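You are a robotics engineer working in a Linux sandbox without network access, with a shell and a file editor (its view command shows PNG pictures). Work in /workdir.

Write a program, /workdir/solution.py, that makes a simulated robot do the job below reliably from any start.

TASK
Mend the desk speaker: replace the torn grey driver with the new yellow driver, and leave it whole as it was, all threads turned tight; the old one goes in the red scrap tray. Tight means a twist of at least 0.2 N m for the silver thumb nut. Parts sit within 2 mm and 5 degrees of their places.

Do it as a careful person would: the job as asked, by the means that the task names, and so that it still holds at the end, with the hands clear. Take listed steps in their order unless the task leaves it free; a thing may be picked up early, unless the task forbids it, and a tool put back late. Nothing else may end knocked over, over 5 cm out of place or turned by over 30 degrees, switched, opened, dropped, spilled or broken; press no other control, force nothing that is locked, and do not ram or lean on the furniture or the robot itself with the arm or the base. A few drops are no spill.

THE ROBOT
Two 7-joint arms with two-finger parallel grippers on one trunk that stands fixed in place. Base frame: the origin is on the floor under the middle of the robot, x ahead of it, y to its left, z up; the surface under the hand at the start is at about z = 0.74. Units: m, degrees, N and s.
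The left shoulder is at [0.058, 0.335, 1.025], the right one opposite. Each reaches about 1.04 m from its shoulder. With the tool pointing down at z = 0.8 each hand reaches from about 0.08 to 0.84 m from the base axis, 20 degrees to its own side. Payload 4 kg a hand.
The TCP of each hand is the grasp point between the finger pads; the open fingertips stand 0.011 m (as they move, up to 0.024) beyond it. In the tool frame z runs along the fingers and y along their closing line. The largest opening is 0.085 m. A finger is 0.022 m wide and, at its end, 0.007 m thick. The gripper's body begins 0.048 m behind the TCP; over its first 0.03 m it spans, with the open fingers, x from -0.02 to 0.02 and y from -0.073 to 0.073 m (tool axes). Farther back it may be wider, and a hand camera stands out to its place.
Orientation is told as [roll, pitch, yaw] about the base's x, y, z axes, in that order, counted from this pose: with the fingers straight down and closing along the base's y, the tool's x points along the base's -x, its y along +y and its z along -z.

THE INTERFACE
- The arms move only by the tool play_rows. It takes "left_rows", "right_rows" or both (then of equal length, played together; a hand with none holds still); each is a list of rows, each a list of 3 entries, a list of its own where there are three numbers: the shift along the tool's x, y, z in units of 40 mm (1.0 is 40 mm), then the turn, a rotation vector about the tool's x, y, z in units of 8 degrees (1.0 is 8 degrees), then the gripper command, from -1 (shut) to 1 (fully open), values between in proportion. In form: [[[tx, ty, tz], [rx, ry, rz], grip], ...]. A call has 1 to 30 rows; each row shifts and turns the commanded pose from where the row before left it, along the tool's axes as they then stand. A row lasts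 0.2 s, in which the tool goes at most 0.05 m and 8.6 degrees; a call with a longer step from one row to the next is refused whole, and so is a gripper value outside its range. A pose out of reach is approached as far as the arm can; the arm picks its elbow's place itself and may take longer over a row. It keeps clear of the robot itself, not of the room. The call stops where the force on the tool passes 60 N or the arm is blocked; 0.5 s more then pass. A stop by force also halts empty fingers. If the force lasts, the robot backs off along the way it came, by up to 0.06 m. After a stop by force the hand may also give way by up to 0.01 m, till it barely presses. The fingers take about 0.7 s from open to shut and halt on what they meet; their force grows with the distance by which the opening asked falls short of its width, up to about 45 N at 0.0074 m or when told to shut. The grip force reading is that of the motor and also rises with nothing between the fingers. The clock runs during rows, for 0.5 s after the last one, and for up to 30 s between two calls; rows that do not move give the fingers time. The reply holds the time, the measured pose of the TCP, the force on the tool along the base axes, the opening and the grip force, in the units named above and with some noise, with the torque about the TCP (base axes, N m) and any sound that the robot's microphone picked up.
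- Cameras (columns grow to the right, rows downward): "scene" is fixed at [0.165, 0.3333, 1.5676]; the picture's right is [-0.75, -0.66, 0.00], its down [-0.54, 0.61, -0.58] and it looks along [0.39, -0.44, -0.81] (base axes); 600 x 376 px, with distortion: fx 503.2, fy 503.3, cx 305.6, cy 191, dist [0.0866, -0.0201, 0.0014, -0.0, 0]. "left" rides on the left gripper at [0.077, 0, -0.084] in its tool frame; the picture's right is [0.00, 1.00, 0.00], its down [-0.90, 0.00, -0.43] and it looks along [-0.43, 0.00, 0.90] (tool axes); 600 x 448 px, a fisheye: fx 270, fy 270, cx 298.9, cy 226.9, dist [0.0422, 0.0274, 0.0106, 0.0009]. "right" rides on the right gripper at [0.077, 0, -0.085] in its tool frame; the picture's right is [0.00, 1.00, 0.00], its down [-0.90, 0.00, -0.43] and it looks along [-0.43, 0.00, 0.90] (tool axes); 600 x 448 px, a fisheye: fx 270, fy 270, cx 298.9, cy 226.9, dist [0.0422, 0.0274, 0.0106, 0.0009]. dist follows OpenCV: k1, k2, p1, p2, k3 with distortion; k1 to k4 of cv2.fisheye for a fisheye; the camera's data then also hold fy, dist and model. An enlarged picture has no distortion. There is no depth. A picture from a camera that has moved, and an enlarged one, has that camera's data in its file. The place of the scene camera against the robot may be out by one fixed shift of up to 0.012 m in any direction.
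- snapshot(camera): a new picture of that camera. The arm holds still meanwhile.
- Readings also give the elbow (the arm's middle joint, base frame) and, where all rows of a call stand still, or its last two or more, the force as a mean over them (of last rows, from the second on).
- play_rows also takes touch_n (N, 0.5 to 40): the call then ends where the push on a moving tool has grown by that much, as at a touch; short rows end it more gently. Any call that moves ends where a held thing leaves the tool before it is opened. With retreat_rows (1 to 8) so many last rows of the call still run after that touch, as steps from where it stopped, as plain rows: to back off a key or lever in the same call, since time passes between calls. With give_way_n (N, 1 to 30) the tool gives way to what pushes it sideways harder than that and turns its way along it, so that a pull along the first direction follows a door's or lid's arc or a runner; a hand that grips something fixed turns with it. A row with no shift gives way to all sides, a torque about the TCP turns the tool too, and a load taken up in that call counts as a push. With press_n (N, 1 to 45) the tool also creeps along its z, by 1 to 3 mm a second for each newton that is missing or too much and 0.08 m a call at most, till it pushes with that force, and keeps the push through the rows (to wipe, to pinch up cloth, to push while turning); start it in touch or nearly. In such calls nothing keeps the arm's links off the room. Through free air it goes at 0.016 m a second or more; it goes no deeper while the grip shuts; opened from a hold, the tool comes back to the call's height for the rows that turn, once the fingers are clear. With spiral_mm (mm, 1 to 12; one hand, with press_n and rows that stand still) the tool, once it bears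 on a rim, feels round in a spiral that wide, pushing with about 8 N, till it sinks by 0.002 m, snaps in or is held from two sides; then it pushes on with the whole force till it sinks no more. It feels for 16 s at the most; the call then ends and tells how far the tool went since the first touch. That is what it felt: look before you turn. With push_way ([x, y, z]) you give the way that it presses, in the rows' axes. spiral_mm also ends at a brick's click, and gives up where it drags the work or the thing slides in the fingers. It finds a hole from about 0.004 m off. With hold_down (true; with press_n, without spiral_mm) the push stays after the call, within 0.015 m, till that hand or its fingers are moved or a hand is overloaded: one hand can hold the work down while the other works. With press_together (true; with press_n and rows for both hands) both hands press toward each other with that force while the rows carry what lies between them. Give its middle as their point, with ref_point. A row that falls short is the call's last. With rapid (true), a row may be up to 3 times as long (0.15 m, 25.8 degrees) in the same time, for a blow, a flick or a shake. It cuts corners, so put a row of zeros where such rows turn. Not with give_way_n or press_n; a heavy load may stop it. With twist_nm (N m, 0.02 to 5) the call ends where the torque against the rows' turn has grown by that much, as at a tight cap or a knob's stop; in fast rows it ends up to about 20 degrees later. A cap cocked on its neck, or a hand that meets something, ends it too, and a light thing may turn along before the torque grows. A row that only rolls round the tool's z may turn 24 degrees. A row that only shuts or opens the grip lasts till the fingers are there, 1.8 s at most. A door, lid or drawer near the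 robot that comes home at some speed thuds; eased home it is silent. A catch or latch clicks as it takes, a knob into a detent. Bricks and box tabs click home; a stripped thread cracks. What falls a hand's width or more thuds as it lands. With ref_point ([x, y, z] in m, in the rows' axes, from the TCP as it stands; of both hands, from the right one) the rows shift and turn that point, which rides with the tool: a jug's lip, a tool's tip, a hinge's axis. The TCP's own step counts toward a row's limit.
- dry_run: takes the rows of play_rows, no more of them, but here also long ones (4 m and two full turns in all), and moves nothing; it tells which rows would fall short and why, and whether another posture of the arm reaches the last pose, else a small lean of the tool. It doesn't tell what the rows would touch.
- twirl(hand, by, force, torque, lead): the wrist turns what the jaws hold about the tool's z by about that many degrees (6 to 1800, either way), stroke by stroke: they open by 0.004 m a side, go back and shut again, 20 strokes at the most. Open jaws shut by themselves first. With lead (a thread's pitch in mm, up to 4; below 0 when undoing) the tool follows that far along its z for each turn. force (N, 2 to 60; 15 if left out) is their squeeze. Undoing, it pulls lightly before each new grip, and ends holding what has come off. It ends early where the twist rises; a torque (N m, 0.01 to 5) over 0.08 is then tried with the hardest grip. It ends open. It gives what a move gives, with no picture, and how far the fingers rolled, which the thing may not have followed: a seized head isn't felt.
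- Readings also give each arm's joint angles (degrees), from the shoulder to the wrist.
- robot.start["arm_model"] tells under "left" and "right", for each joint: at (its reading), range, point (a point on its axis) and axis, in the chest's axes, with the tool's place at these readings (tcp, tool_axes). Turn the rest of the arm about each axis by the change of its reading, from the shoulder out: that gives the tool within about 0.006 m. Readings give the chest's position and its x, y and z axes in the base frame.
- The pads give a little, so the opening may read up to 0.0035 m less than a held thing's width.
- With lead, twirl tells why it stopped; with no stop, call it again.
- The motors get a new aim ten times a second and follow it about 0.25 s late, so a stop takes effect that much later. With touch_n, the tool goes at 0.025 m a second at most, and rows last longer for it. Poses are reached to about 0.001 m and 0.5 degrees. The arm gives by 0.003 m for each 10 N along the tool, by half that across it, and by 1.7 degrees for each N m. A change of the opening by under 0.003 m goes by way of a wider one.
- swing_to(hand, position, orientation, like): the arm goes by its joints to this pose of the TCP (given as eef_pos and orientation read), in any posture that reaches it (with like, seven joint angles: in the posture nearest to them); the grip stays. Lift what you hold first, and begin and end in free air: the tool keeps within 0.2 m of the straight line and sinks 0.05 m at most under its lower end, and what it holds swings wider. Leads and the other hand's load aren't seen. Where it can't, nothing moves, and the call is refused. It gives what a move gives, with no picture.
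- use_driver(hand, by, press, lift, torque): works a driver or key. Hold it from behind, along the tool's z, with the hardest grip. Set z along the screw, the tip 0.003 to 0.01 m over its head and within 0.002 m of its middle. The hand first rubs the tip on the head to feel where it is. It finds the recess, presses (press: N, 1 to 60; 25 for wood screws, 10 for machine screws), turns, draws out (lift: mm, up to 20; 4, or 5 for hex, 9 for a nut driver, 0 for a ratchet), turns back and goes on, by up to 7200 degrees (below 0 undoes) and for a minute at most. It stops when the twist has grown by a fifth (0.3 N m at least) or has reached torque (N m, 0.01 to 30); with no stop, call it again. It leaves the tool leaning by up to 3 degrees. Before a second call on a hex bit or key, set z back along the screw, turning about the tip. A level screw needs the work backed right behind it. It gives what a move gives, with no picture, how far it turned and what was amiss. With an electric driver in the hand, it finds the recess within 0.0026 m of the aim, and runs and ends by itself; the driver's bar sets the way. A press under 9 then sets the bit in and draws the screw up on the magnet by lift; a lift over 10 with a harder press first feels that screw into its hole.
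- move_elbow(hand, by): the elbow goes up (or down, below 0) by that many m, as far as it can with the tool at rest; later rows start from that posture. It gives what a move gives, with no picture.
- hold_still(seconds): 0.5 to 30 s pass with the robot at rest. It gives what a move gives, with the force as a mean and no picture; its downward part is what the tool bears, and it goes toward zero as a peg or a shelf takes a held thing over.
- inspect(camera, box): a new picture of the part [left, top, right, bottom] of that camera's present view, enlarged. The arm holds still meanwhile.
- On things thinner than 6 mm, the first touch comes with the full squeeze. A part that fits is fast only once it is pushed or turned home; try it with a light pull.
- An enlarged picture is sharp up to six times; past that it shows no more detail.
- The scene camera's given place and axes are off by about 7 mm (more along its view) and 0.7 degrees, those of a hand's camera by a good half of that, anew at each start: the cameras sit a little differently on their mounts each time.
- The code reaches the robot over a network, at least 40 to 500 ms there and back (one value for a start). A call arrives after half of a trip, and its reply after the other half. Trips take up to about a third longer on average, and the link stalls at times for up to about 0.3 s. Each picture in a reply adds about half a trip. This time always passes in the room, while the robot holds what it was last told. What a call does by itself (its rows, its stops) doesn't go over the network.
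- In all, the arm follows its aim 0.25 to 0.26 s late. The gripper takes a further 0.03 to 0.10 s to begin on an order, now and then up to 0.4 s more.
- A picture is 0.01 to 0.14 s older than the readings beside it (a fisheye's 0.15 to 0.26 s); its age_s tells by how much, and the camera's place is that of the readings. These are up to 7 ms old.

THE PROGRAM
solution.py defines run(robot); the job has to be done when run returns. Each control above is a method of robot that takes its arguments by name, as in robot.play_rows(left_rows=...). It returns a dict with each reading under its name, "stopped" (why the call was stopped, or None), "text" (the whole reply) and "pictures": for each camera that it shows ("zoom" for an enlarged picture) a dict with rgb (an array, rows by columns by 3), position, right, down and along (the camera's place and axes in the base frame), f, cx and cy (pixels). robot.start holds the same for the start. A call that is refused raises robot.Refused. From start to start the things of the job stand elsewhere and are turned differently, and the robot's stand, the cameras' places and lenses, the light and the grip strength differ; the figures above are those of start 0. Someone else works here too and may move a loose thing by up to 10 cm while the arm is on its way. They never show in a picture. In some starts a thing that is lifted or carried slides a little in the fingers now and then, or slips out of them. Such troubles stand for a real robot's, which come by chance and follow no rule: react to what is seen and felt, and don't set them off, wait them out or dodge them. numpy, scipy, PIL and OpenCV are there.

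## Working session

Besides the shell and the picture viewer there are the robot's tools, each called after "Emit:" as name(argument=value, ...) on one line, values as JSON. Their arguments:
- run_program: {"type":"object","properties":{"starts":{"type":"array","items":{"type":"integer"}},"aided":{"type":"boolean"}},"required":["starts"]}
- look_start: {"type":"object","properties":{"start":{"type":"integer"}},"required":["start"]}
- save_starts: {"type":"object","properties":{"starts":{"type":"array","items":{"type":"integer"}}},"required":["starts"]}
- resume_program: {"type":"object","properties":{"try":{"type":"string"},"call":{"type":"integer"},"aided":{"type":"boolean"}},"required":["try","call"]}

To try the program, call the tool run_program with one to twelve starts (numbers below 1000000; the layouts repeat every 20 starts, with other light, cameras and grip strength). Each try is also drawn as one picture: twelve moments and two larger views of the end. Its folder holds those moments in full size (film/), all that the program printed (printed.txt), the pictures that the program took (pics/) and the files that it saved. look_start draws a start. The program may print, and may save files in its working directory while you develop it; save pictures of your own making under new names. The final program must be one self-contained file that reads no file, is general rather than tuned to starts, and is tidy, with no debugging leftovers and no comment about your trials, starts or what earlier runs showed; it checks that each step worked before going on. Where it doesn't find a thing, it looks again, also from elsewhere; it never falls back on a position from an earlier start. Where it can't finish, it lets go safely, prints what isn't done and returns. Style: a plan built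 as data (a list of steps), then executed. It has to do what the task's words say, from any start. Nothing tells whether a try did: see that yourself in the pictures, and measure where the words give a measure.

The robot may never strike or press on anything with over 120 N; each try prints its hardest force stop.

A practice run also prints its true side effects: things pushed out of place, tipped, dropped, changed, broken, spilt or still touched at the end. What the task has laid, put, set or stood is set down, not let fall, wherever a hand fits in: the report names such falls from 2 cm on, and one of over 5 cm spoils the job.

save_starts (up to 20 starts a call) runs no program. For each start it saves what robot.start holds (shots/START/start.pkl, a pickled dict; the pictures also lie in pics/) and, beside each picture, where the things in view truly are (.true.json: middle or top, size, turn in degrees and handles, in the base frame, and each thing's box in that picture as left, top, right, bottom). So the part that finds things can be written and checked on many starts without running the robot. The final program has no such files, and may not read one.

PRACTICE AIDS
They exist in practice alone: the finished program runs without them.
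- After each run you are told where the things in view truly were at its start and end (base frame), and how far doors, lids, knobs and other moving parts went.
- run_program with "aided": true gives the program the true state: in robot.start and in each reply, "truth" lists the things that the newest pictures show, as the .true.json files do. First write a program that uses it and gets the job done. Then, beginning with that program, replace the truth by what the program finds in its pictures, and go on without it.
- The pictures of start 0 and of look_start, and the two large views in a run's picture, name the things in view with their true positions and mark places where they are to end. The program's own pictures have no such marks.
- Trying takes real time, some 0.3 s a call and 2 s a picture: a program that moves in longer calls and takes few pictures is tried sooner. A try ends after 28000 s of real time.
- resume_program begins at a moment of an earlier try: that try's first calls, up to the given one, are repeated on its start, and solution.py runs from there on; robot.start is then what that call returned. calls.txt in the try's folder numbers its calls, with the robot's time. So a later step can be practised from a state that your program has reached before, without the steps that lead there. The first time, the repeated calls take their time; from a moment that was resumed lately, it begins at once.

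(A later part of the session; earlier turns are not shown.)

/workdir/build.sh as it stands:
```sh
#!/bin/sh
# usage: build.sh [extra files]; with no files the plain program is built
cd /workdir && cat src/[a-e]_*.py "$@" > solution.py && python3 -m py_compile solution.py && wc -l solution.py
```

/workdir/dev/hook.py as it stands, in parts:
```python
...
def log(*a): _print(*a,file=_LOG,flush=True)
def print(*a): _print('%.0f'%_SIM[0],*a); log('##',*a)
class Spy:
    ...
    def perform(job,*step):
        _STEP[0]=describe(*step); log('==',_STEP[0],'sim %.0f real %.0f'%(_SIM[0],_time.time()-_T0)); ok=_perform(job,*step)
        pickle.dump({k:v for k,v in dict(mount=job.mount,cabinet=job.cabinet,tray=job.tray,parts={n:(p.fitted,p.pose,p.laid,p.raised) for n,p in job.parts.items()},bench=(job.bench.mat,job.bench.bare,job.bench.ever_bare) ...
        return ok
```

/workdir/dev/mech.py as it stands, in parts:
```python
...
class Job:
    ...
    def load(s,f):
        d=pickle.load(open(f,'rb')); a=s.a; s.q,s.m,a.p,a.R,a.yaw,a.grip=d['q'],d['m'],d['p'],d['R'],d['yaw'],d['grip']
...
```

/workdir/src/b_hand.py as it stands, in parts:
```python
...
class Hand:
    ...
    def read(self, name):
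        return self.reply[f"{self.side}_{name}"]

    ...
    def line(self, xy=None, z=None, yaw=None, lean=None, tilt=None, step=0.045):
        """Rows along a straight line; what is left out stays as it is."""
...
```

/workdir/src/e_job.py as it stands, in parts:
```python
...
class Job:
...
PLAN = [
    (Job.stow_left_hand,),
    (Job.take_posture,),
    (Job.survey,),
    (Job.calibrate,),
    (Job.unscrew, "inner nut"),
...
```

Emit:
run_program(starts=[211,212,213,214,215,216,217,218,219,220])

```text
start 211: the program ran to its end; ended at 788 s after 363 calls; force stops 0; side effects: none; picture: runs/033_start211/film.png
truly, at the start (base frame, m): wooden speaker cabinet middle [0.393, -0.134, 0.796], turned -140.0 degrees; new yellow driver middle [0.374, -0.346, 0.758], turned -113.0 degrees; black clamp plate middle [0.412, -0.118, 0.82], turned -140.0 degrees; silver grille middle [0.412, -0.118, 0.826], turned -140.0 degrees; red rubber washer middle [0.447, -0.088, 0.835], turned -140.0 degrees; red rubber washer middle [0.376, -0.149, 0.835], turned -140.0 degrees; silver thumb nut middle [0.447, -0.088, 0.847], turned -140.0 degrees; silver thumb nut middle [0.376, -0.149, 0.847], turned -140.0 degrees; torn grey driver middle [0.412, -0.118, 0.8], turned -140.0 degrees; scrap top [0.51, 0.105, 0.744], turned -90.0 degrees; desk speaker leaflet middle [0.681, -0.184, 0.873], turned -87.0 degrees; red scrap tray middle [0.51, 0.105, 0.755], turned -90.0 degrees; press plate middle [0.495, 0.315, 0.757], turned -90.0 degrees
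truly, at the end (base frame, m): wooden speaker cabinet middle [0.39, -0.131, 0.796], turned -140.0 degrees; new yellow driver middle [0.409, -0.115, 0.8], turned -61.0 degrees; black clamp plate middle [0.409, -0.116, 0.82], turned -140.0 degrees; silver grille middle [0.409, -0.116, 0.826], turned -140.0 degrees; red rubber washer middle [0.445, -0.085, 0.835], turned -148.0 degrees; red rubber washer middle [0.372, -0.146, 0.835], turned -132.0 degrees; silver thumb nut middle [0.445, -0.086, 0.847], turned -45.0 degrees; silver thumb nut middle [0.373, -0.146, 0.847], turned -112.0 degrees; torn grey driver middle [0.511, 0.105, 0.762], turned -146.0 degrees; scrap top [0.51, 0.105, 0.744], turned -90.0 degrees; desk speaker leaflet middle [0.681, -0.184, 0.873], turned -87.0 degrees; yellow buffer middle [0.342, 0.45, 0.746], turned -90.0 degrees; black thumb nut middle [0.282, 0.439, 0.747], turned -90.0 degrees; yellow buffer middle [0.342, 0.505, 0.746], turned -90.0 degrees; black thumb nut middle [0.282, 0.501, 0.747], turned -90.0 degrees; red scrap tray middle [0.51, 0.105, 0.755], turned -90.0 degrees
The speaker is mended.

start 212: the program ran to its end; ended at 775 s after 359 calls; force stops 0; side effects: none; picture: runs/033_start212/film.png
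truly, at the start (base frame, m): wooden speaker cabinet middle [0.392, -0.186, 0.796], turned -140.0 degrees; new yellow driver middle [0.449, -0.421, 0.758], turned -90.0 degrees; black clamp plate middle [0.41, -0.171, 0.82], turned -140.0 degrees; silver grille middle [0.41, -0.171, 0.826], turned -140.0 degrees; red rubber washer middle [0.446, -0.14, 0.835], turned -140.0 degrees; red rubber washer middle [0.374, -0.201, 0.835], turned -140.0 degrees; silver thumb nut middle [0.446, -0.14, 0.847], turned -140.0 degrees; silver thumb nut middle [0.374, -0.201, 0.847], turned -140.0 degrees; torn grey driver middle [0.41, -0.171, 0.8], turned -140.0 degrees; scrap top [0.51, 0.005, 0.744], turned -90.0 degrees; red scrap tray middle [0.51, 0.005, 0.755], turned -90.0 degrees; red silicone pad middle [0.325, 0.205, 0.744], turned 0.0 degrees; press plate middle [0.495, 0.215, 0.757], turned -90.0 degrees; desk speaker leaflet middle [0.683, -0.196, 0.873], turned -90.0 degrees; black thumb nut middle [0.282, 0.339, 0.747], turned -90.0 degrees; yellow buffer middle [0.342, 0.35, 0.746], turned -90.0 degrees
truly, at the end (base frame, m): wooden speaker cabinet middle [0.389, -0.186, 0.796], turned -139.0 degrees; new yellow driver middle [0.408, -0.171, 0.8], turned -29.0 degrees; black clamp plate middle [0.407, -0.17, 0.82], turned -139.0 degrees; silver grille middle [0.407, -0.171, 0.826], turned -139.0 degrees; red rubber washer middle [0.443, -0.14, 0.835], turned -138.0 degrees; red rubber washer middle [0.372, -0.201, 0.835], turned -136.0 degrees; silver thumb nut middle [0.442, -0.14, 0.847], turned -23.0 degrees; silver thumb nut middle [0.372, -0.202, 0.847], turned -60.0 degrees; torn grey driver middle [0.51, 0.005, 0.762], turned -153.0 degrees;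 scrap top [0.51, 0.005, 0.744], turned -90.0 degrees; desk speaker leaflet middle [0.683, -0.196, 0.873], turned -90.0 degrees; red scrap tray middle [0.51, 0.005, 0.755], turned -90.0 degrees; yellow buffer middle [0.342, 0.405, 0.746], turned -90.0 degrees; black thumb nut middle [0.282, 0.401, 0.747], turned -90.0 degrees; yellow buffer middle [0.342, 0.35, 0.746], turned -90.0 degrees; black thumb nut middle [0.282, 0.339, 0.747], turned -90.0 degrees
The speaker is mended.

start 213: the program ran to its end; ended at 789 s after 621 calls; force stops 0; side effects: none; picture: runs/033_start213/film.png
truly, at the start (base frame, m): wooden speaker cabinet middle [0.438, -0.146, 0.796], turned -122.0 degrees; new yellow driver middle [0.465, -0.349, 0.758], turned -97.0 degrees; black clamp plate middle [0.451, -0.126, 0.82], turned -122.0 degrees; silver grille middle [0.451, -0.126, 0.826], turned -122.0 degrees; red rubber washer middle [0.475, -0.086, 0.835], turned -122.0 degrees; red rubber washer middle [0.426, -0.166, 0.835], turned -122.0 degrees; silver thumb nut middle [0.475, -0.086, 0.847], turned -122.0 degrees; silver thumb nut middle [0.426, -0.166, 0.847], turned -122.0 degrees; torn grey driver middle [0.451, -0.126, 0.8], turned -122.0 degrees; scrap top [0.51, 0.105, 0.744], turned -90.0 degrees; desk speaker leaflet middle [0.694, -0.125, 0.873], turned -89.0 degrees; red scrap tray middle [0.51, 0.105, 0.755], turned -90.0 degrees
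truly, at the end (base frame, m): wooden speaker cabinet middle [0.437, -0.144, 0.796], turned -119.0 degrees; new yellow driver middle [0.448, -0.123, 0.8], turned -98.0 degrees; black clamp plate middle [0.505, -0.179, 0.764], turned -119.0 degrees; silver grille middle [0.34, -0.31, 0.745], turned -140.0 degrees; red rubber washer middle [0.529, 0.009, 0.744], turned -93.0 degrees; red rubber washer middle [0.281, -0.159, 0.744], turned -51.0 degrees; silver thumb nut middle [0.29, -0.099, 0.747], turned -15.0 degrees; silver thumb nut middle [0.512, -0.232, 0.747], turned -164.0 degrees; torn grey driver middle [0.51, 0.105, 0.762], turned -106.0 degrees; scrap top [0.51, 0.105, 0.744], turned -90.0 degrees; desk speaker leaflet middle [0.694, -0.125, 0.873], turned -89.0 degrees; black thumb nut middle [0.282, 0.439, 0.747], turned -90.0 degrees; yellow buffer middle [0.342, 0.45, 0.746], turned -90.0 degrees; black thumb nut middle [0.282, 0.501, 0.747], turned -90.0 degrees; yellow buffer middle [0.342, 0.505, 0.746], turned -90.0 degrees; red silicone pad middle [0.325, 0.305, 0.744], turned 0.0 degrees
install clamp plate: stopped in row 11 (right hand): the held thing left the tool; the commanded pose is now the measured one
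install clamp plate: the fingers haven't closed on the clamp plate
install clamp plate: the clamp plate can't be found
install clamp plate: the clamp plate can't be found
install clamp plate: the clamp plate can't be found
install clamp plate: the clamp plate can't be found
Not done: install clamp plate; install grille; install inner washer; install outer washer; start nut inner nut; run down inner nut; start nut outer nut; level outer nut and inner nut; tighten outer nut; tighten inner nut; check inner nut; check outer nut; withdraw

start 214: the program ran to its end; ended at 387 s after 135 calls; force stops 0; side effects: none; picture: runs/033_start214/film.png
truly, at the start (base frame, m): wooden speaker cabinet middle [0.403, -0.348, 0.796], turned -68.0 degrees; new yellow driver middle [0.453, -0.466, 0.758], turned -91.0 degrees; black clamp plate middle [0.394, -0.325, 0.82], turned -68.0 degrees; silver grille middle [0.394, -0.325, 0.826], turned -68.0 degrees; red rubber washer middle [0.377, -0.282, 0.835], turned -68.0 degrees; red rubber washer middle [0.412, -0.369, 0.835], turned -68.0 degrees; silver thumb nut middle [0.377, -0.282, 0.847], turned -68.0 degrees; silver thumb nut middle [0.412, -0.369, 0.847], turned -68.0 degrees; torn grey driver middle [0.394, -0.325, 0.8], turned -68.0 degrees; scrap top [0.419, -0.073, 0.744], turned 180.0 degrees; red scrap tray middle [0.419, -0.073, 0.755], turned 180.0 degrees; red silicone pad middle [0.325, 0.205, 0.744], turned 0.0 degrees; desk speaker leaflet middle [0.646, -0.244, 0.873], turned -78.0 degrees; press plate middle [0.495, 0.215, 0.757], turned -90.0 degrees
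truly, at the end (base frame, m): wooden speaker cabinet middle [0.405, -0.346, 0.796], turned -67.0 degrees; new yellow driver middle [0.454, -0.466, 0.758], turned -91.0 degrees; black clamp plate middle [0.396, -0.324, 0.82], turned -67.0 degrees; silver grille middle [0.396, -0.324, 0.826], turned -67.0 degrees; red rubber washer middle [0.3, -0.082, 0.744], turned -7.0 degrees; red rubber washer middle [0.39, -0.54, 0.744], turned -92.0 degrees; silver thumb nut middle [0.45, -0.18, 0.747], turned -61.0 degrees; silver thumb nut middle [0.54, -0.509, 0.747], turned 14.0 degrees; torn grey driver middle [0.395, -0.324, 0.8], turned -67.0 degrees; scrap top [0.419, -0.073, 0.744], turned 180.0 degrees; red scrap tray middle [0.419, -0.073, 0.755], turned 180.0 degrees; yellow buffer middle [0.342, 0.405, 0.746], turned -90.0 degrees; black thumb nut middle [0.282, 0.401, 0.747], turned -90.0 degrees; yellow buffer middle [0.342, 0.35, 0.746], turned -90.0 degrees; black thumb nut middle [0.282, 0.339, 0.747], turned -90.0 degrees; flat black battery middle [0.375, 0.605, 0.754], turned -90.0 degrees
remove outer washer: the arm fell short
remove outer washer: the arm fell short
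remove outer washer: the arm fell short
remove outer washer: the arm fell short
remove outer washer: the arm fell short
remove outer washer: the arm fell short
While stopping: the arm fell short
Not done: remove outer washer; remove grille; remove clamp plate; scrap old driver; install new driver; install clamp plate; install grille; install inner washer; install outer washer; start nut inner nut; run down inner nut; start nut outer nut; level outer nut and inner nut; tighten outer nut; tighten inner nut; check inner nut; check outer nut; withdraw

start 215: the program ran to its end; ended at 822 s after 367 calls; force stops 0; side effects: none; picture: runs/033_start215/film.png
truly, at the start (base frame, m): wooden speaker cabinet middle [0.47, -0.215, 0.796], turned -107.0 degrees; new yellow driver middle [0.494, -0.365, 0.758], turned -103.0 degrees; black clamp plate middle [0.477, -0.192, 0.82], turned -107.0 degrees; silver grille middle [0.477, -0.192, 0.826], turned -107.0 degrees; red rubber washer middle [0.491, -0.147, 0.835], turned -107.0 degrees; red rubber washer middle [0.463, -0.237, 0.835], turned -107.0 degrees; silver thumb nut middle [0.491, -0.147, 0.847], turned -107.0 degrees; silver thumb nut middle [0.463, -0.237, 0.847], turned -107.0 degrees; torn grey driver middle [0.477, -0.192, 0.8], turned -107.0 degrees; scrap top [0.455, 0.035, 0.744], turned 58.0 degrees; desk speaker leaflet middle [0.681, -0.14, 0.873], turned -92.0 degrees; red scrap tray middle [0.455, 0.035, 0.755], turned 58.0 degrees
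truly, at the end (base frame, m): wooden speaker cabinet middle [0.47, -0.214, 0.796], turned -107.0 degrees; new yellow driver middle [0.477, -0.191, 0.8], turned -106.0 degrees; black clamp plate middle [0.477, -0.192, 0.82], turned -107.0 degrees; silver grille middle [0.477, -0.192, 0.826], turned -107.0 degrees; red rubber washer middle [0.49, -0.147, 0.835], turned -115.0 degrees; red rubber washer middle [0.463, -0.236, 0.835], turned -153.0 degrees; silver thumb nut middle [0.491, -0.146, 0.847], turned 10.0 degrees; silver thumb nut middle [0.464, -0.236, 0.847], turned 99.0 degrees; torn grey driver middle [0.456, 0.035, 0.762], turned -106.0 degrees; scrap top [0.455, 0.035, 0.744], turned 58.0 degrees; desk speaker leaflet middle [0.681, -0.14, 0.873], turned -92.0 degrees; yellow buffer middle [0.342, 0.45, 0.746], turned -90.0 degrees; black thumb nut middle [0.282, 0.439, 0.747], turned -90.0 degrees; red scrap tray middle [0.455, 0.035, 0.755], turned 58.0 degrees; yellow buffer middle [0.342, 0.505, 0.746], turned -90.0 degrees; black thumb nut middle [0.282, 0.501, 0.747], turned -90.0 degrees
The speaker is mended.

start 216: the program ran to its end; ended at 1205 s after 497 calls; force stops 0; side effects: none; picture: runs/033_start216/film.png
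truly, at the start (base frame, m): wooden speaker cabinet middle [0.511, -0.113, 0.796], turned -50.0 degrees; new yellow driver middle [0.65, -0.356, 0.758], turned -91.0 degrees; black clamp plate middle [0.496, -0.094, 0.82], turned -50.0 degrees; silver grille middle [0.496, -0.094, 0.826], turned -50.0 degrees; red rubber washer middle [0.465, -0.059, 0.835], turned -50.0 degrees; red rubber washer middle [0.526, -0.13, 0.835], turned -50.0 degrees; silver thumb nut middle [0.465, -0.059, 0.847], turned -50.0 degrees; silver thumb nut middle [0.526, -0.13, 0.847], turned -50.0 degrees; torn grey driver middle [0.496, -0.094, 0.8], turned -50.0 degrees; scrap top [0.56, 0.155, 0.744], turned -90.0 degrees; red scrap tray middle [0.56, 0.155, 0.755], turned -90.0 degrees; press plate middle [0.545, 0.365, 0.757], turned -90.0 degrees; red silicone pad middle [0.375, 0.355, 0.744], turned 0.0 degrees; desk speaker leaflet middle [0.737, -0.052, 0.873], turned -91.0 degrees; yellow buffer middle [0.392, 0.5, 0.746], turned -90.0 degrees; black thumb nut middle [0.332, 0.489, 0.747], turned -90.0 degrees
truly, at the end (base frame, m): wooden speaker cabinet middle [0.51, -0.113, 0.796], turned -50.0 degrees; new yellow driver middle [0.495, -0.095, 0.8], turned -115.0 degrees; black clamp plate middle [0.496, -0.094, 0.82], turned -50.0 degrees; silver grille middle [0.495, -0.093, 0.826], turned -51.0 degrees; red rubber washer middle [0.465, -0.058, 0.835], turned -90.0 degrees; red rubber washer middle [0.524, -0.13, 0.835], turned -37.0 degrees; silver thumb nut middle [0.465, -0.058, 0.847], turned -168.0 degrees; silver thumb nut middle [0.524, -0.13, 0.847], turned 90.0 degrees; torn grey driver middle [0.563, 0.154, 0.762], turned -50.0 degrees; scrap top [0.56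, 0.155, 0.744], turned -90.0 degrees; black thumb nut middle [0.332, 0.489, 0.747], turned -90.0 degrees; desk speaker leaflet middle [0.737, -0.052, 0.873], turned -91.0 degrees; red silicone pad middle [0.375, 0.355, 0.744], turned 0.0 degrees; yellow buffer middle [0.392, 0.5, 0.746], turned -90.0 degrees; black thumb nut middle [0.332, 0.551, 0.747], turned -90.0 degrees; yellow buffer middle [0.392, 0.555, 0.746], turned -90.0 degrees
install new driver: stopped in row 12 (right hand): the held thing left the tool; the commanded pose is now the measured one
install new driver: stopped in row 12 (right hand): the held thing left the tool; the commanded pose is now the measured one
install clamp plate: stopped in row 14 (right hand): the held thing left the tool; the commanded pose is now the measured one
The speaker is mended.

start 217: the program ran to its end; ended at 792 s after 366 calls; force stops 0; side effects: none; picture: runs/033_start217/film.png
truly, at the start (base frame, m): wooden speaker cabinet middle [0.493, -0.196, 0.796], turned -128.0 degrees; new yellow driver middle [0.52, -0.348, 0.758], turned -110.0 degrees; black clamp plate middle [0.508, -0.177, 0.82], turned -128.0 degrees; silver grille middle [0.508, -0.177, 0.826], turned -128.0 degrees; red rubber washer middle [0.537, -0.141, 0.835], turned -128.0 degrees; red rubber washer middle [0.478, -0.214, 0.835], turned -128.0 degrees; silver thumb nut middle [0.537, -0.141, 0.847], turned -128.0 degrees; silver thumb nut middle [0.478, -0.214, 0.847], turned -128.0 degrees; torn grey driver middle [0.508, -0.177, 0.8], turned -128.0 degrees; scrap top [0.517, 0.079, 0.744], turned -58.0 degrees; red scrap tray middle [0.517, 0.079, 0.755], turned -58.0 degrees; desk speaker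 leaflet middle [0.732, 0.004, 0.873], turned -90.0 degrees; red silicone pad middle [0.375, 0.355, 0.744], turned 0.0 degrees
truly, at the end (base frame, m): wooden speaker cabinet middle [0.49, -0.196, 0.796], turned -127.0 degrees; new yellow driver middle [0.505, -0.178, 0.8], turned -152.0 degrees; black clamp plate middle [0.505, -0.177, 0.82], turned -127.0 degrees; silver grille middle [0.505, -0.176, 0.826], turned -127.0 degrees; red rubber washer middle [0.533, -0.139, 0.835], turned -159.0 degrees; red rubber washer middle [0.476, -0.215, 0.835], turned -120.0 degrees; silver thumb nut middle [0.533, -0.139, 0.847], turned -27.0 degrees; silver thumb nut middle [0.476, -0.214, 0.847], turned 57.0 degrees; torn grey driver middle [0.518, 0.078, 0.762], turned -107.0 degrees; scrap top [0.517, 0.079, 0.744], turned -58.0 degrees; desk speaker leaflet middle [0.732, 0.004, 0.873], turned -90.0 degrees; black thumb nut middle [0.332, 0.489, 0.747], turned -90.0 degrees; red silicone pad middle [0.375, 0.355, 0.744], turned 0.0 degrees; yellow buffer middle [0.392, 0.5, 0.746], turned -90.0 degrees; black thumb nut middle [0.332, 0.551, 0.747], turned -90.0 degrees; yellow buffer middle [0.392, 0.555, 0.746], turned -90.0 degrees
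The speaker is mended.

start 218: the program ran to its end; ended at 879 s after 397 calls; force stops 0; side effects: none; picture: runs/033_start218/film.png
truly, at the start (base frame, m): wooden speaker cabinet middle [0.379, -0.212, 0.796], turned -73.0 degrees; new yellow driver middle [0.507, -0.368, 0.758], turned -89.0 degrees; black clamp plate middle [0.372, -0.189, 0.82], turned -73.0 degrees; silver grille middle [0.372, -0.189, 0.826], turned -73.0 degrees; red rubber washer middle [0.358, -0.144, 0.835], turned -73.0 degrees; red rubber washer middle [0.386, -0.234, 0.835], turned -73.0 degrees; silver thumb nut middle [0.358, -0.144, 0.847], turned -73.0 degrees; silver thumb nut middle [0.386, -0.234, 0.847], turned -73.0 degrees; torn grey driver middle [0.372, -0.189, 0.8], turned -73.0 degrees; scrap top [0.51, 0.055, 0.744], turned -90.0 degrees; red scrap tray middle [0.51, 0.055, 0.755], turned -90.0 degrees; red silicone pad middle [0.325, 0.255, 0.744], turned 0.0 degrees
truly, at the end (base frame, m): wooden speaker cabinet middle [0.372, -0.211, 0.796], turned -69.0 degrees; new yellow driver middle [0.364, -0.189, 0.8], turned -93.0 degrees; black clamp plate middle [0.364, -0.189, 0.82], turned -69.0 degrees; silver grille middle [0.363, -0.188, 0.826], turned -69.0 degrees; red rubber washer middle [0.347, -0.145, 0.835], turned -137.0 degrees; red rubber washer middle [0.381, -0.233, 0.835], turned -65.0 degrees; silver thumb nut middle [0.346, -0.145, 0.847], turned 67.0 degrees; silver thumb nut middle [0.381, -0.233, 0.847], turned 102.0 degrees; torn grey driver middle [0.511, 0.056, 0.762], turned -65.0 degrees; scrap top [0.51, 0.055, 0.744], turned -90.0 degrees; yellow buffer middle [0.342, 0.4, 0.746], turned -90.0 degrees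; yellow buffer middle [0.342, 0.455, 0.746], turned -90.0 degrees; black thumb nut middle [0.282, 0.451, 0.747], turned -90.0 degrees; black thumb nut middle [0.282, 0.389, 0.747], turned -90.0 degrees; red silicone pad middle [0.325, 0.255, 0.744], turned 0.0 degrees; red scrap tray middle [0.51, 0.055, 0.755], turned -90.0 degrees
The speaker is mended.

start 219: the program ran to its end; ended at 809 s after 352 calls; force stops 0; side effects: none; picture: runs/033_start219/film.png
truly, at the start (base frame, m): wooden speaker cabinet middle [0.433, -0.024, 0.796], turned -89.0 degrees; new yellow driver middle [0.513, -0.228, 0.758], turned -84.0 degrees; black clamp plate middle [0.433, 0.0, 0.82], turned -89.0 degrees; silver grille middle [0.433, 0.0, 0.826], turned -89.0 degrees; red rubber washer middle [0.432, 0.047, 0.835], turned -89.0 degrees; red rubber washer middle [0.433, -0.047, 0.835], turned -89.0 degrees; silver thumb nut middle [0.432, 0.047, 0.847], turned -89.0 degrees; silver thumb nut middle [0.433, -0.047, 0.847], turned -89.0 degrees; torn grey driver middle [0.433, 0.0, 0.8], turned -89.0 degrees; scrap top [0.56, 0.155, 0.744], turned -90.0 degrees; red scrap tray middle [0.56, 0.155, 0.755], turned -90.0 degrees; desk speaker leaflet middle [0.671, -0.142, 0.873], turned -91.0 degrees; press plate middle [0.545, 0.365, 0.757], turned -90.0 degrees; red silicone pad middle [0.375, 0.355, 0.744], turned 0.0 degrees; yellow buffer middle [0.392, 0.5, 0.746], turned -90.0 degrees; black thumb nut middle [0.332, 0.489, 0.747], turned -90.0 degrees
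truly, at the end (base frame, m): wooden speaker cabinet middle [0.431, -0.024, 0.796], turned -91.0 degrees; new yellow driver middle [0.432, 0.0, 0.8], turned -119.0 degrees; black clamp plate middle [0.432, 0.0, 0.82], turned -91.0 degrees; silver grille middle [0.432, 0.0, 0.826], turned -91.0 degrees; red rubber washer middle [0.433, 0.047, 0.835], turned -91.0 degrees; red rubber washer middle [0.431, -0.047, 0.835], turned -83.0 degrees; silver thumb nut middle [0.433, 0.047, 0.847], turned 116.0 degrees; silver thumb nut middle [0.431, -0.047, 0.847], turned 36.0 degrees; torn grey driver middle [0.558, 0.154, 0.762], turned -91.0 degrees; scrap top [0.56, 0.155, 0.744], turned -90.0 degrees; red scrap tray middle [0.56, 0.155, 0.755], turned -90.0 degrees; black thumb nut middle [0.332, 0.489, 0.747], turned -90.0 degrees; red silicone pad middle [0.375, 0.355, 0.744], turned 0.0 degrees; yellow buffer middle [0.392, 0.5, 0.746], turned -90.0 degrees; black thumb nut middle [0.332, 0.551, 0.747], turned -90.0 degrees; yellow buffer middle [0.392, 0.555, 0.746], turned -90.0 degrees
The speaker is mended.

start 220: the program ran to its end; ended at 817 s after 364 calls; force stops 0; side effects: none; picture: runs/033_start220/film.png
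truly, at the start (base frame, m): wooden speaker cabinet middle [0.513, -0.054, 0.796], turned -93.0 degrees; new yellow driver middle [0.542, -0.27, 0.758], turned -107.0 degrees; black clamp plate middle [0.514, -0.03, 0.82], turned -93.0 degrees; silver grille middle [0.514, -0.03, 0.826], turned -93.0 degrees; red rubber washer middle [0.516, 0.017, 0.835], turned -93.0 degrees; red rubber washer middle [0.511, -0.077, 0.835], turned -93.0 degrees; silver thumb nut middle [0.516, 0.017, 0.847], turned -93.0 degrees; silver thumb nut middle [0.511, -0.077, 0.847], turned -93.0 degrees; torn grey driver middle [0.514, -0.03, 0.8], turned -93.0 degrees; scrap top [0.61, 0.205, 0.744], turned -90.0 degrees; desk speaker leaflet middle [0.716, -0.103, 0.873], turned -89.0 degrees; red scrap tray middle [0.61, 0.205, 0.755], turned -90.0 degrees
truly, at the end (base frame, m): wooden speaker cabinet middle [0.508, -0.058, 0.796], turned -96.0 degrees; new yellow driver middle [0.51, -0.034, 0.8], turned -111.0 degrees; black clamp plate middle [0.511, -0.035, 0.82], turned -96.0 degrees; silver grille middle [0.51, -0.034, 0.826], turned -96.0 degrees; red rubber washer middle [0.515, 0.012, 0.835], turned -119.0 degrees; red rubber washer middle [0.506, -0.082, 0.835], turned -87.0 degrees; silver thumb nut middle [0.515, 0.013, 0.847], turned -17.0 degrees; silver thumb nut middle [0.506, -0.081, 0.847], turned 79.0 degrees; torn grey driver middle [0.609, 0.199, 0.762], turned -102.0 degrees; scrap top [0.61, 0.205, 0.744], turned -90.0 degrees; desk speaker leaflet middle [0.716, -0.103, 0.873], turned -89.0 degrees; red silicone pad middle [0.425, 0.405, 0.744], turned 0.0 degrees; black thumb nut middle [0.382, 0.539, 0.747], turned -90.0 degrees; red scrap tray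 middle [0.61, 0.205, 0.755], turned -90.0 degrees; yellow buffer middle [0.442, 0.55, 0.746], turned -90.0 degrees; black thumb nut middle [0.382, 0.601, 0.747], turned -90.0 degrees
The speaker is mended.
```

View /workdir/runs/033_start214/film.png

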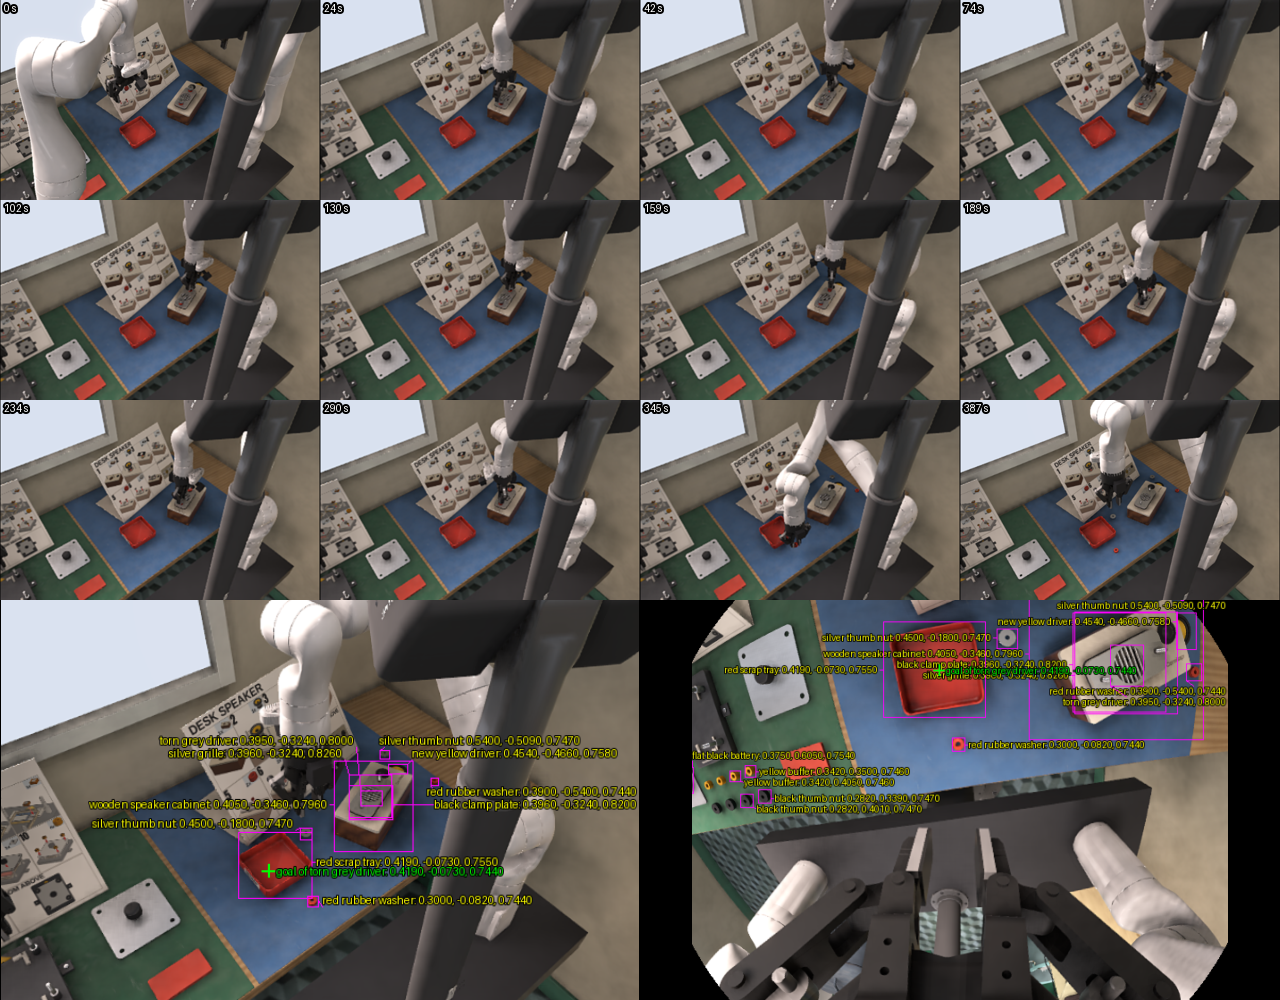

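View /workdir/runs/033_start213/film.png

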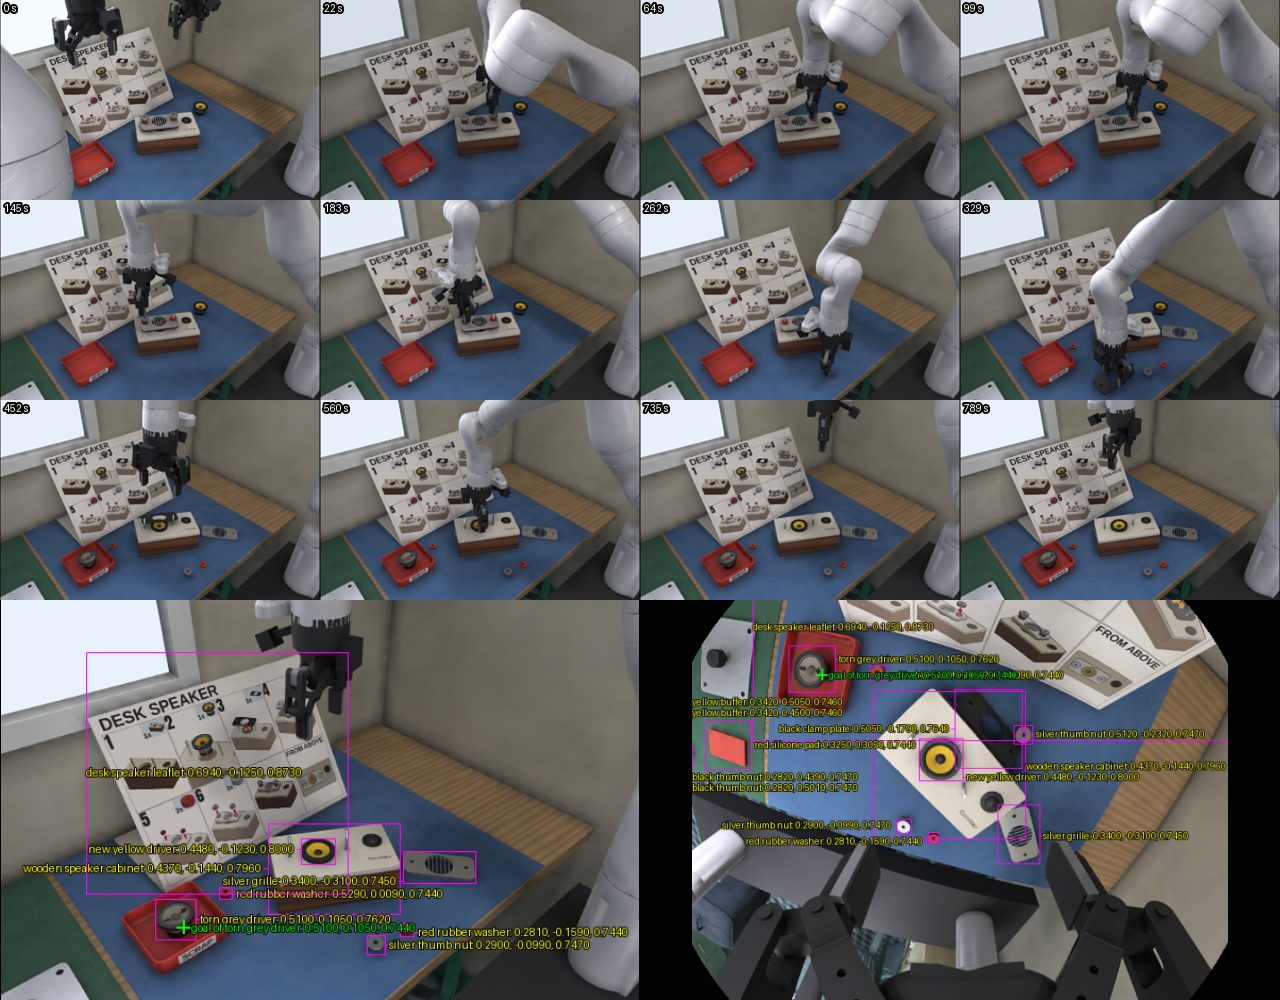

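```bash
cd /workdir; cp solution.py bak/solution_033.py; tail -32 runs/033_start214/calls.txt | cut -c1-100; ls runs/033_start214 runs/033_start214/pics | tail -12; ls runs/033_start213/pics | wc -l
```

```text
104 314.8 s play_rows
105 315.1 s snapshot
106 319.3 s play_rows
107 321.4 s play_rows
108 323.0 s play_rows
109 326.4 s play_rows
110 326.7 s inspect
111 328.3 s play_rows
112 329.7 s play_rows
113 331.1 s play_rows
114 333.6 s play_rows
115 333.9 s snapshot
116 336.8 s play_rows
117 340.6 s play_rows
118 340.9 s snapshot
119 344.8 s play_rows
120 348.4 s play_rows
121 348.8 s snapshot
122 352.6 s play_rows
123 356.2 s play_rows
124 356.6 s snapshot
125 360.6 s play_rows
126 364.2 s play_rows
127 364.5 s snapshot
128 368.6 s play_rows
129 372.2 s play_rows
130 372.5 s snapshot
131 376.3 s play_rows
132 380.0 s play_rows
133 380.3 s snapshot
134 384.3 s play_rows
135 387.2 s play_rows
149_right.json
149_right.png
153_right.json
153_right.png
156_right.json
156_right.png
160_right.json
160_right.png
163_right.json
163_right.png
166_right.json
166_right.png
806
```

```bash
cd /workdir && cat > dev/exp034.py <<'EOF'
ATTEMPTS=1
def run(robot):
    job=Job(robot)
    for step in PLAN[:10]:
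        ok=perform(job,*step); h=job.hand
        log('joints',h.read('joint angles'),h.read('elbow'))
        if not ok:
            print(h.reply['text'][:1500])
            r=job.robot.dry_run(right_rows=h.line(z=h.aim[2]-.02)); print({k:v for k,v in r.items() if k!='pictures'})
            r=job.robot.dry_run(right_rows=h.line((.2,.0))+h.line((1.0,0),step=.3)); print(r['text'])
            break
EOF
./build.sh dev/hook.py dev/exp034.py; python3 - <<'EOF'
import pickle
d=pickle.load(open('/workdir/shots/0/start.pkl','rb'))
for j in d['arm_model']['right']['joints'] if isinstance(d['arm_model']['right'],dict) and 'joints' in d['arm_model']['right'] else [d['arm_model']['right']]: print(j)
EOF
```

```text
1462 solution.py
{'at': [-20.48, 29.21, -56.61, 80.21, 24.22, 83.29, 144.53], 'range': [[-175.0, 175.0], [-126.0, 126.0], [-175.0, 175.0], [2.0, 145.0], [-175.0, 175.0], [-117.0, 117.0], [-175.0, 175.0]], 'point': [[0.06, -0.33, -0.1284], [0.0581, -0.335, 0.0], [0.1521, -0.3769, 0.1836], [0.2451, -0.4079, 0.3699], [0.4106, -0.283, 0.3482], [0.4962, -0.2218, 0.3359], [0.4962, -0.2216, 0.1685]], 'axis': [[0.0, 0.0, 1.0], [0.3499, 0.9368, 0.0], [-0.4572, 0.1707, -0.8728], [-0.4901, 0.7706, 0.4074], [-0.8091, -0.5761, 0.1162], [-0.58, 0.8146, -0.0001], [-0.0005, -0.0003, 1.0]], 'slides': [False, False, False, False, False, False, False], 'tcp': [0.4963, -0.2215, 0.0264], 'tool_axes': [[-1.0, 0.0003, -0.0005], [0.0003, 1.0, 0.0003], [0.0005, 0.0003, -1.0]]}
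```

Emit:
run_program(starts=[214], aided=true)

```text
start 214: the program ran to its end; ended at 333 s after 117 calls; force stops 0; side effects: sp washer0 is still touched; picture: runs/034_start214/film.png
truly, at the start (base frame, m): wooden speaker cabinet middle [0.403, -0.348, 0.796], turned -68.0 degrees; new yellow driver middle [0.453, -0.466, 0.758], turned -91.0 degrees; black clamp plate middle [0.394, -0.325, 0.82], turned -68.0 degrees; silver grille middle [0.394, -0.325, 0.826], turned -68.0 degrees; red rubber washer middle [0.377, -0.282, 0.835], turned -68.0 degrees; red rubber washer middle [0.412, -0.369, 0.835], turned -68.0 degrees; silver thumb nut middle [0.377, -0.282, 0.847], turned -68.0 degrees; silver thumb nut middle [0.412, -0.369, 0.847], turned -68.0 degrees; torn grey driver middle [0.394, -0.325, 0.8], turned -68.0 degrees; scrap top [0.419, -0.073, 0.744], turned 180.0 degrees; red scrap tray middle [0.419, -0.073, 0.755], turned 180.0 degrees; red silicone pad middle [0.325, 0.205, 0.744], turned 0.0 degrees; desk speaker leaflet middle [0.646, -0.244, 0.873], turned -78.0 degrees; press plate middle [0.495, 0.215, 0.757], turned -90.0 degrees
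truly, at the end (base frame, m): wooden speaker cabinet middle [0.403, -0.346, 0.796], turned -67.0 degrees; new yellow driver middle [0.454, -0.466, 0.758], turned -92.0 degrees; black clamp plate middle [0.394, -0.324, 0.82], turned -68.0 degrees; silver grille middle [0.394, -0.324, 0.826], turned -68.0 degrees; red rubber washer middle [0.308, -0.081, 0.858], turned -88.0 degrees; red rubber washer middle [0.4, -0.539, 0.744], turned -89.0 degrees; silver thumb nut middle [0.45, -0.179, 0.747], turned -56.0 degrees; silver thumb nut middle [0.54, -0.508, 0.747], turned 23.0 degrees; torn grey driver middle [0.394, -0.324, 0.8], turned -67.0 degrees; scrap top [0.419, -0.073, 0.744], turned 180.0 degrees; red scrap tray middle [0.419, -0.073, 0.755], turned 180.0 degrees; red silicone pad middle [0.325, 0.205, 0.744], turned 0.0 degrees; yellow buffer middle [0.342, 0.405, 0.746], turned -90.0 degrees; black thumb nut middle [0.282, 0.401, 0.747], turned -90.0 degrees; yellow buffer middle [0.342, 0.35, 0.746], turned -90.0 degrees; black thumb nut middle [0.282, 0.339, 0.747], turned -90.0 degrees
e)', 'truth': [{'name': 'wooden speaker cabinet', 'centre': [0.403, -0.346, 0.796], 'size': [0.2, 0.11, 0.112], 'yaw': -67.0, 'tilt': 0, 'foot_top_z': [0.74, 0.852]}, {'name': 'new yellow driver', 'centre': [0.454, -0.466, 0.758], 'size': [0.056, 0.056, 0.036], 'yaw': -92.0, 'tilt': 0, 'foot_top_z': [0.74, 0.776]}, {'name': 'black clamp plate', 'centre': [0.394, -0.324, 0.82], 'size': [0.122, 0.06, 0.004], 'yaw': -68.0, 'tilt': 0, 'foot_top_z': [0.818, 0.822]}, {'name': 'silver grille', 'centre': [0.394, -0.324, 0.826], 'size': [0.122, 0.057, 0.009], 'yaw': -68.0, 'tilt': 0, 'foot_top_z': [0.822, 0.831]}, {'name': 'red rubber washer', 'centre': [0.308, -0.081, 0.858], 'size':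 [0.02, 0.02, 0.009], 'yaw': -88.0, 'tilt': 0, 'foot_top_z': [0.853, 0.862]}, {'name': 'red rubber washer', 'centre': [0.4, -0.539, 0.744], 'size': [0.02, 0.02, 0.009], 'yaw': -89.0, 'tilt': 0, 'foot_top_z': [0.74, 0.749]}, {'name': 'silver thumb nut', 'centre': [0.45, -0.179, 0.747], 'size': [0.026, 0.026, 0.014], 'yaw': -56.0, 'tilt': 0, 'foot_top_z': [0.74, 0.754]}, {'name': 'silver thumb nut', 'centre': [0.54, -0.508, 0.747], 'size': [0.026, 0.026, 0.014], 'yaw': 23.0, 'tilt': 0, 'foot_top_z': [0.74, 0.754]}, {'name': 'torn grey driver', 'centre': [0.394, -0.324, 0.8], 'size': [0.056, 0.056, 0.036], 'yaw': -67.0, 'tilt': 0, 'foot_top_z': [0.782, 0.818]}, {'name': 'scrap', 'top': [0.419, -0.073, 0.744], 'size': [0.114, 0.114], 'yaw': 180.0}, {'name': 'red scrap tray', 'centre': [0.419, -0.073, 0.755], 'size': [0.12, 0.12, 0.03], 'yaw': 180.0, 'tilt': 0, 'foot_top_z': [0.74, 0.77]}, {'name': 'red silicone pad', 'centre': [0.325, 0.205, 0.744], 'size': [0.056, 0.104, 0.008], 'yaw': 0.0, 'tilt': 0, 'foot_top_z': [0.74, 0.748]}, {'name': 'yellow buffer', 'centre': [0.342, 0.405, 0.746], 'size': [0.02, 0.02, 0.012], 'yaw': -90.0, 'tilt': 0, 'foot_top_z': [0.74, 0.752]}, {'name': 'black thumb nut', 'centre': [0.282, 0.401, 0.747], 'size': [0.028, 0.028, 0.014], 'yaw': -90.0, 'tilt': 0, 'foot_top_z': [0.74, 0.754]}, {'name': 'yellow buffer', 'centre': [0.342, 0.35, 0.746], 'size': [0.02, 0.02, 0.012], 'yaw': -90.0, 'tilt': 0, 'foot_top_z': [0.74, 0.752]}, {'name': 'black thumb nut', 'centre': [0.282, 0.339, 0.747], 'size': [0.028, 0.028, 0.014], 'yaw': -90.0, 'tilt': 0, 'foot_top_z': [0.74, 0.754]}]}
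332 right hand would fall short: row 1, 2, 3, 4, 5, 6 (row 1: joint 1, 7 at its end (1 is at the shoulder); short by 0.041 m and 0.0 degrees; no clear posture reaches the last pose from here)
```

```bash
cd /workdir/runs/034_start214 && grep 'joints\|travel\|^==' log.txt | cut -c1-175; grep '##' log.txt | cut -c1-900 | head -3; tail -8 log.txt | grep -v truth | cut -c1-300; cat ../../dev/swivel.py | head -40
```

```text
== stow left hand sim 0 real 0
joints [-94.3, -9.8, -54.6, 97.4, -8.0, 88.2, -139.7] [0.0575, -0.252, 1.4397]
== take posture sim 4 real 1
joints [78.4, 16.5, 128.5, 99.9, -12.9, 90.6, -128.8] [0.0976, -0.2125, 1.4257]
== survey sim 13 real 5
  3 travel       18.3 [ 0.4688 -0.3503  1.0398] y-187 e [-1.2  0.8 -0.2] [-0.3  0.1 -0.1] F [-0.3, -0.1, -0.8] T -0.03 g 0.0852 0.0 j7 -16.9 el -0.4083  
joints [138.3, -19.0, 130.8, 91.9, 15.0, 76.1, -16.9] [0.1669, -0.4083, 1.4241]
== calibrate sim 18 real 8
  5 travel       20.9 [ 0.4043 -0.3445  1.0094] y-187 e [-0.3  0.3 -0.6] [-0.  -0.2 -0.1] F [0.0, -0.2, -0.2] T 0.04 g 0.0852 0.1 j7 -10.3 el -0.3676  
  7 travel       23.8 [ 0.378  -0.2796  0.9003] y-150 e [-1.3 -1.1  0.3] [-0.1  0.1  0.2] F [-0.1, 0.1, -0.7] T 0.03 g 0.0852 0.0 j7 -1.5 el -0.4067  
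  9 travel       27.8 [ 0.4055 -0.3452  0.9607] y-252 e [ 0.9 -0.4  0.7] [-0.2  0.2  0. ] F [-0.4, 0.6, 0.1] T 0.04 g 0.0852 0.0 j7 -75.8 el -0.3712  
 11 travel       31.8 [ 0.4137 -0.3675  0.8952] y-355 e [ 0.9 -1.2 -0.8] [-0.2 -0.2  0.2] F [-0.3, -0.3, 0.3] T -0.01 g 0.0852 0.1 j7 -175.5 el -0.3757  
joints [153.1, -18.8, 158.3, 117.2, 9.9, 45.4, -175.5] [0.1852, -0.3757, 1.4261]
== unscrew inner nut sim 32 real 17
 13 travel       33.9 [ 0.4123 -0.3691  0.8954] y-356 e [ 0.7  0.2 -0.6] [-0.2 -0.2 -0.1] F [0.8, 0.4, 0.3] T -0.01 g 0.0397 0.1 j7 -175.8 el -0.3743  
 53 travel      162.6 [ 0.5406 -0.5086  0.7788] y-210 e [0.6 1.4 1.2] [ 0.2 -0.1 -0.1] F [0.2, 0.3, -0.2] T 0.04 g 0.0255 39.0 j7 -62.1 el -0.6773  
joints [120.5, -75.7, 97.5, 93.4, 76.2, 82.1, -62.1] [0.2798, -0.6717, 1.1326]
== unscrew outer nut sim 166 real 191
 56 travel      172.1 [ 0.3759 -0.2821  0.8961] y-341 e [-1.  -0.4  0.1] [-0.   0.3 -0.1] F [-0.6, 1.2, 0.1] T 0.04 g 0.0384 0.0 j7 -175.4 el -0.3458  
 95 travel      296.7 [ 0.4489 -0.1795  0.7786] y-260 e [-1.1  0.5  1. ] [-0.   0.2 -0.3] F [0.2, 0.4, -0.7] T 0.0 g 0.0255 38.8 j7 -148.9 el -0.3956  
joints [164.3, -48.4, 127.7, 112.8, 53.8, 46.9, -148.0] [0.3647, -0.3991, 1.3087]
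== remove inner washer sim 300 real 318
 98 travel      303.6 [ 0.4143 -0.3675  0.8958] y-248 e [ 2.3  0.1 -0.2] [ 0.1 -0.3  0.1] F [0.4, 0.2, -0.1] T 0.01 g 0.0328 0.1 j7 -106.4 el -0.5416  
105 travel      314.9 [ 0.4004 -0.5406  0.7775] y-280 e [ 0.4 -0.6  0.2] [-0.2  0.  -0. ] F [-1.0, -0.6, 0.0] T 0.01 g 0.0196 40.7 j7 -120.2 el -0.6233  
joints [109.9, -49.0, 125.4, 116.2, 57.5, 47.1, -119.5] [0.1803, -0.6195, 1.3051]
== remove outer washer sim 319 real 330
108 travel      322.0 [ 0.3771 -0.2806  0.8968] y-248 e [1.  0.2 0.8] [ 0.  -0.1  0. ] F [0.2, 0.4, -0.8] T 0.0 g 0.0336 0.0 j7 -118.9 el -0.4843  
115 travel      332.2 [ 0.3076 -0.0812  0.8781] y-270 e [ -2.4  -1.2 100.8] [0.1 0.2 0.2] F [-0.1, 0.1, -0.5] T 0.01 g 0.0199 41.1 j7 -175.3 el -0.3335 STOP the arm fell short
joints [175.5, -34.6, 113.3, 119.9, 40.7, 52.6, -175.3] [0.2963, -0.3335, 1.3728]
right joints allow a turn about the tool's z of: [0.0, -360.0]
## remove outer washer: the arm fell short
## time: 332.2
## {'stopped': None, 'text': 'right hand would fall short: row 1 (row 1: joint 1, 7 at its end (1 is at the shoulder); short by 0.016 m and 0.0 degrees; another posture of the arm reaches the last pose)', 'right hand would fall short': 'row 1 (row 1: joint 1, 7 at its end (1 is at the shoulder); short by 0.016 m and 0.0 degrees; another posture of the arm reaches the last pose)', 'truth': [{'name': 'wooden speaker cabinet', 'centre': [0.403, -0.346, 0.796], 'size': [0.2, 0.11, 0.112], 'yaw': -67.0, 'tilt': 0, 'foot_top_z': [0.74, 0.852]}, {'name': 'new yellow driver', 'centre': [0.454, -0.466, 0.758], 'size': [0.056, 0.056, 0.036], 'yaw': -92.0, 'tilt': 0, 'foot_top_z': [0.74, 0.776]}, {'name': 'black clamp plate', 'centre': [0.394, -0.324, 0.82], 'size': [0.122, 0.06, 0.004], 'yaw': -68.0, 'tilt':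 0, 'foot_top_z': [0.818, 0.822]}, {'name': 'silver grille', 'centre': [0.394, -0.324, 0.82
right_joint angles: [175.5, -34.6, 113.3, 119.9, 40.7, 52.6, -175.3]
right_elbow: [0.2963, -0.3335, 1.3728]
right hand out of reach, approached as far as the arm can: row 8 (row 8: joint 1, 7 at its end (1 is at the shoulder); short by 0.02 m and 0.0 degrees)
right joints allow a turn about the tool's z of: [0.0, -360.0]
chest position: [-0.0001, 0.0001, 1.0247]
chest axes: [[1.0, 0.0, 0.0], [0.0, 1.0, 0.0], [0.0, 0.0, 1.0]]
## right hand would fall short: row 1, 2, 3, 4, 5, 6 (row 1: joint 1, 7 at its end (1 is at the shoulder); short by 0.041 m and 0.0 degrees; no clear posture reaches the last pose from here)
import pickle,glob,numpy as np,sys
from scipy.spatial.transform import Rotation as Rot
np.set_printoptions(precision=2,suppress=True,linewidth=170)
L=[(pickle.load(open(f,'rb')),f) for f in glob.glob(sys.argv[1]+'/z_*.pkl')]
L.sort(key=lambda d:d[0]['last']['time'])
S=np.array([0.058,-0.335,1.025])
for d,f in L:
    l=d['last']; p=np.array(l['right_eef_pos']); R=Rot.from_euler('xyz',l['right_orientation'],degrees=True).as_matrix()@np.diag([-1,1,-1.])
    W=p-R[:,2]*0.3095; u=(W-S)/np.linalg.norm(W-S); E=np.array(l['right_elbow'])-S; E-=u*(E@u)
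    side=np.cross([0,0,1],u); side/=np.linalg.norm(side); up=np.cross(u,side)
    a=np.degrees(np.arctan2(p[1]+.335,p[0]-.058))
    print('%-14s'%f.split('/')[-1][2:-4],'yaw-az %5.0f'%((l['right_orientation'][2]-a)%360-360),'d %.2f'%np.linalg.norm(W-S),'swivel %4.0f'%np.degrees(np.arctan2(E@side,E@up)),'r %.2f'%np.linalg.norm(E),np.array(l['right_joint angles']).round(0),'cam',(R.T@(d['pic']['position']-p))*1e3)
```

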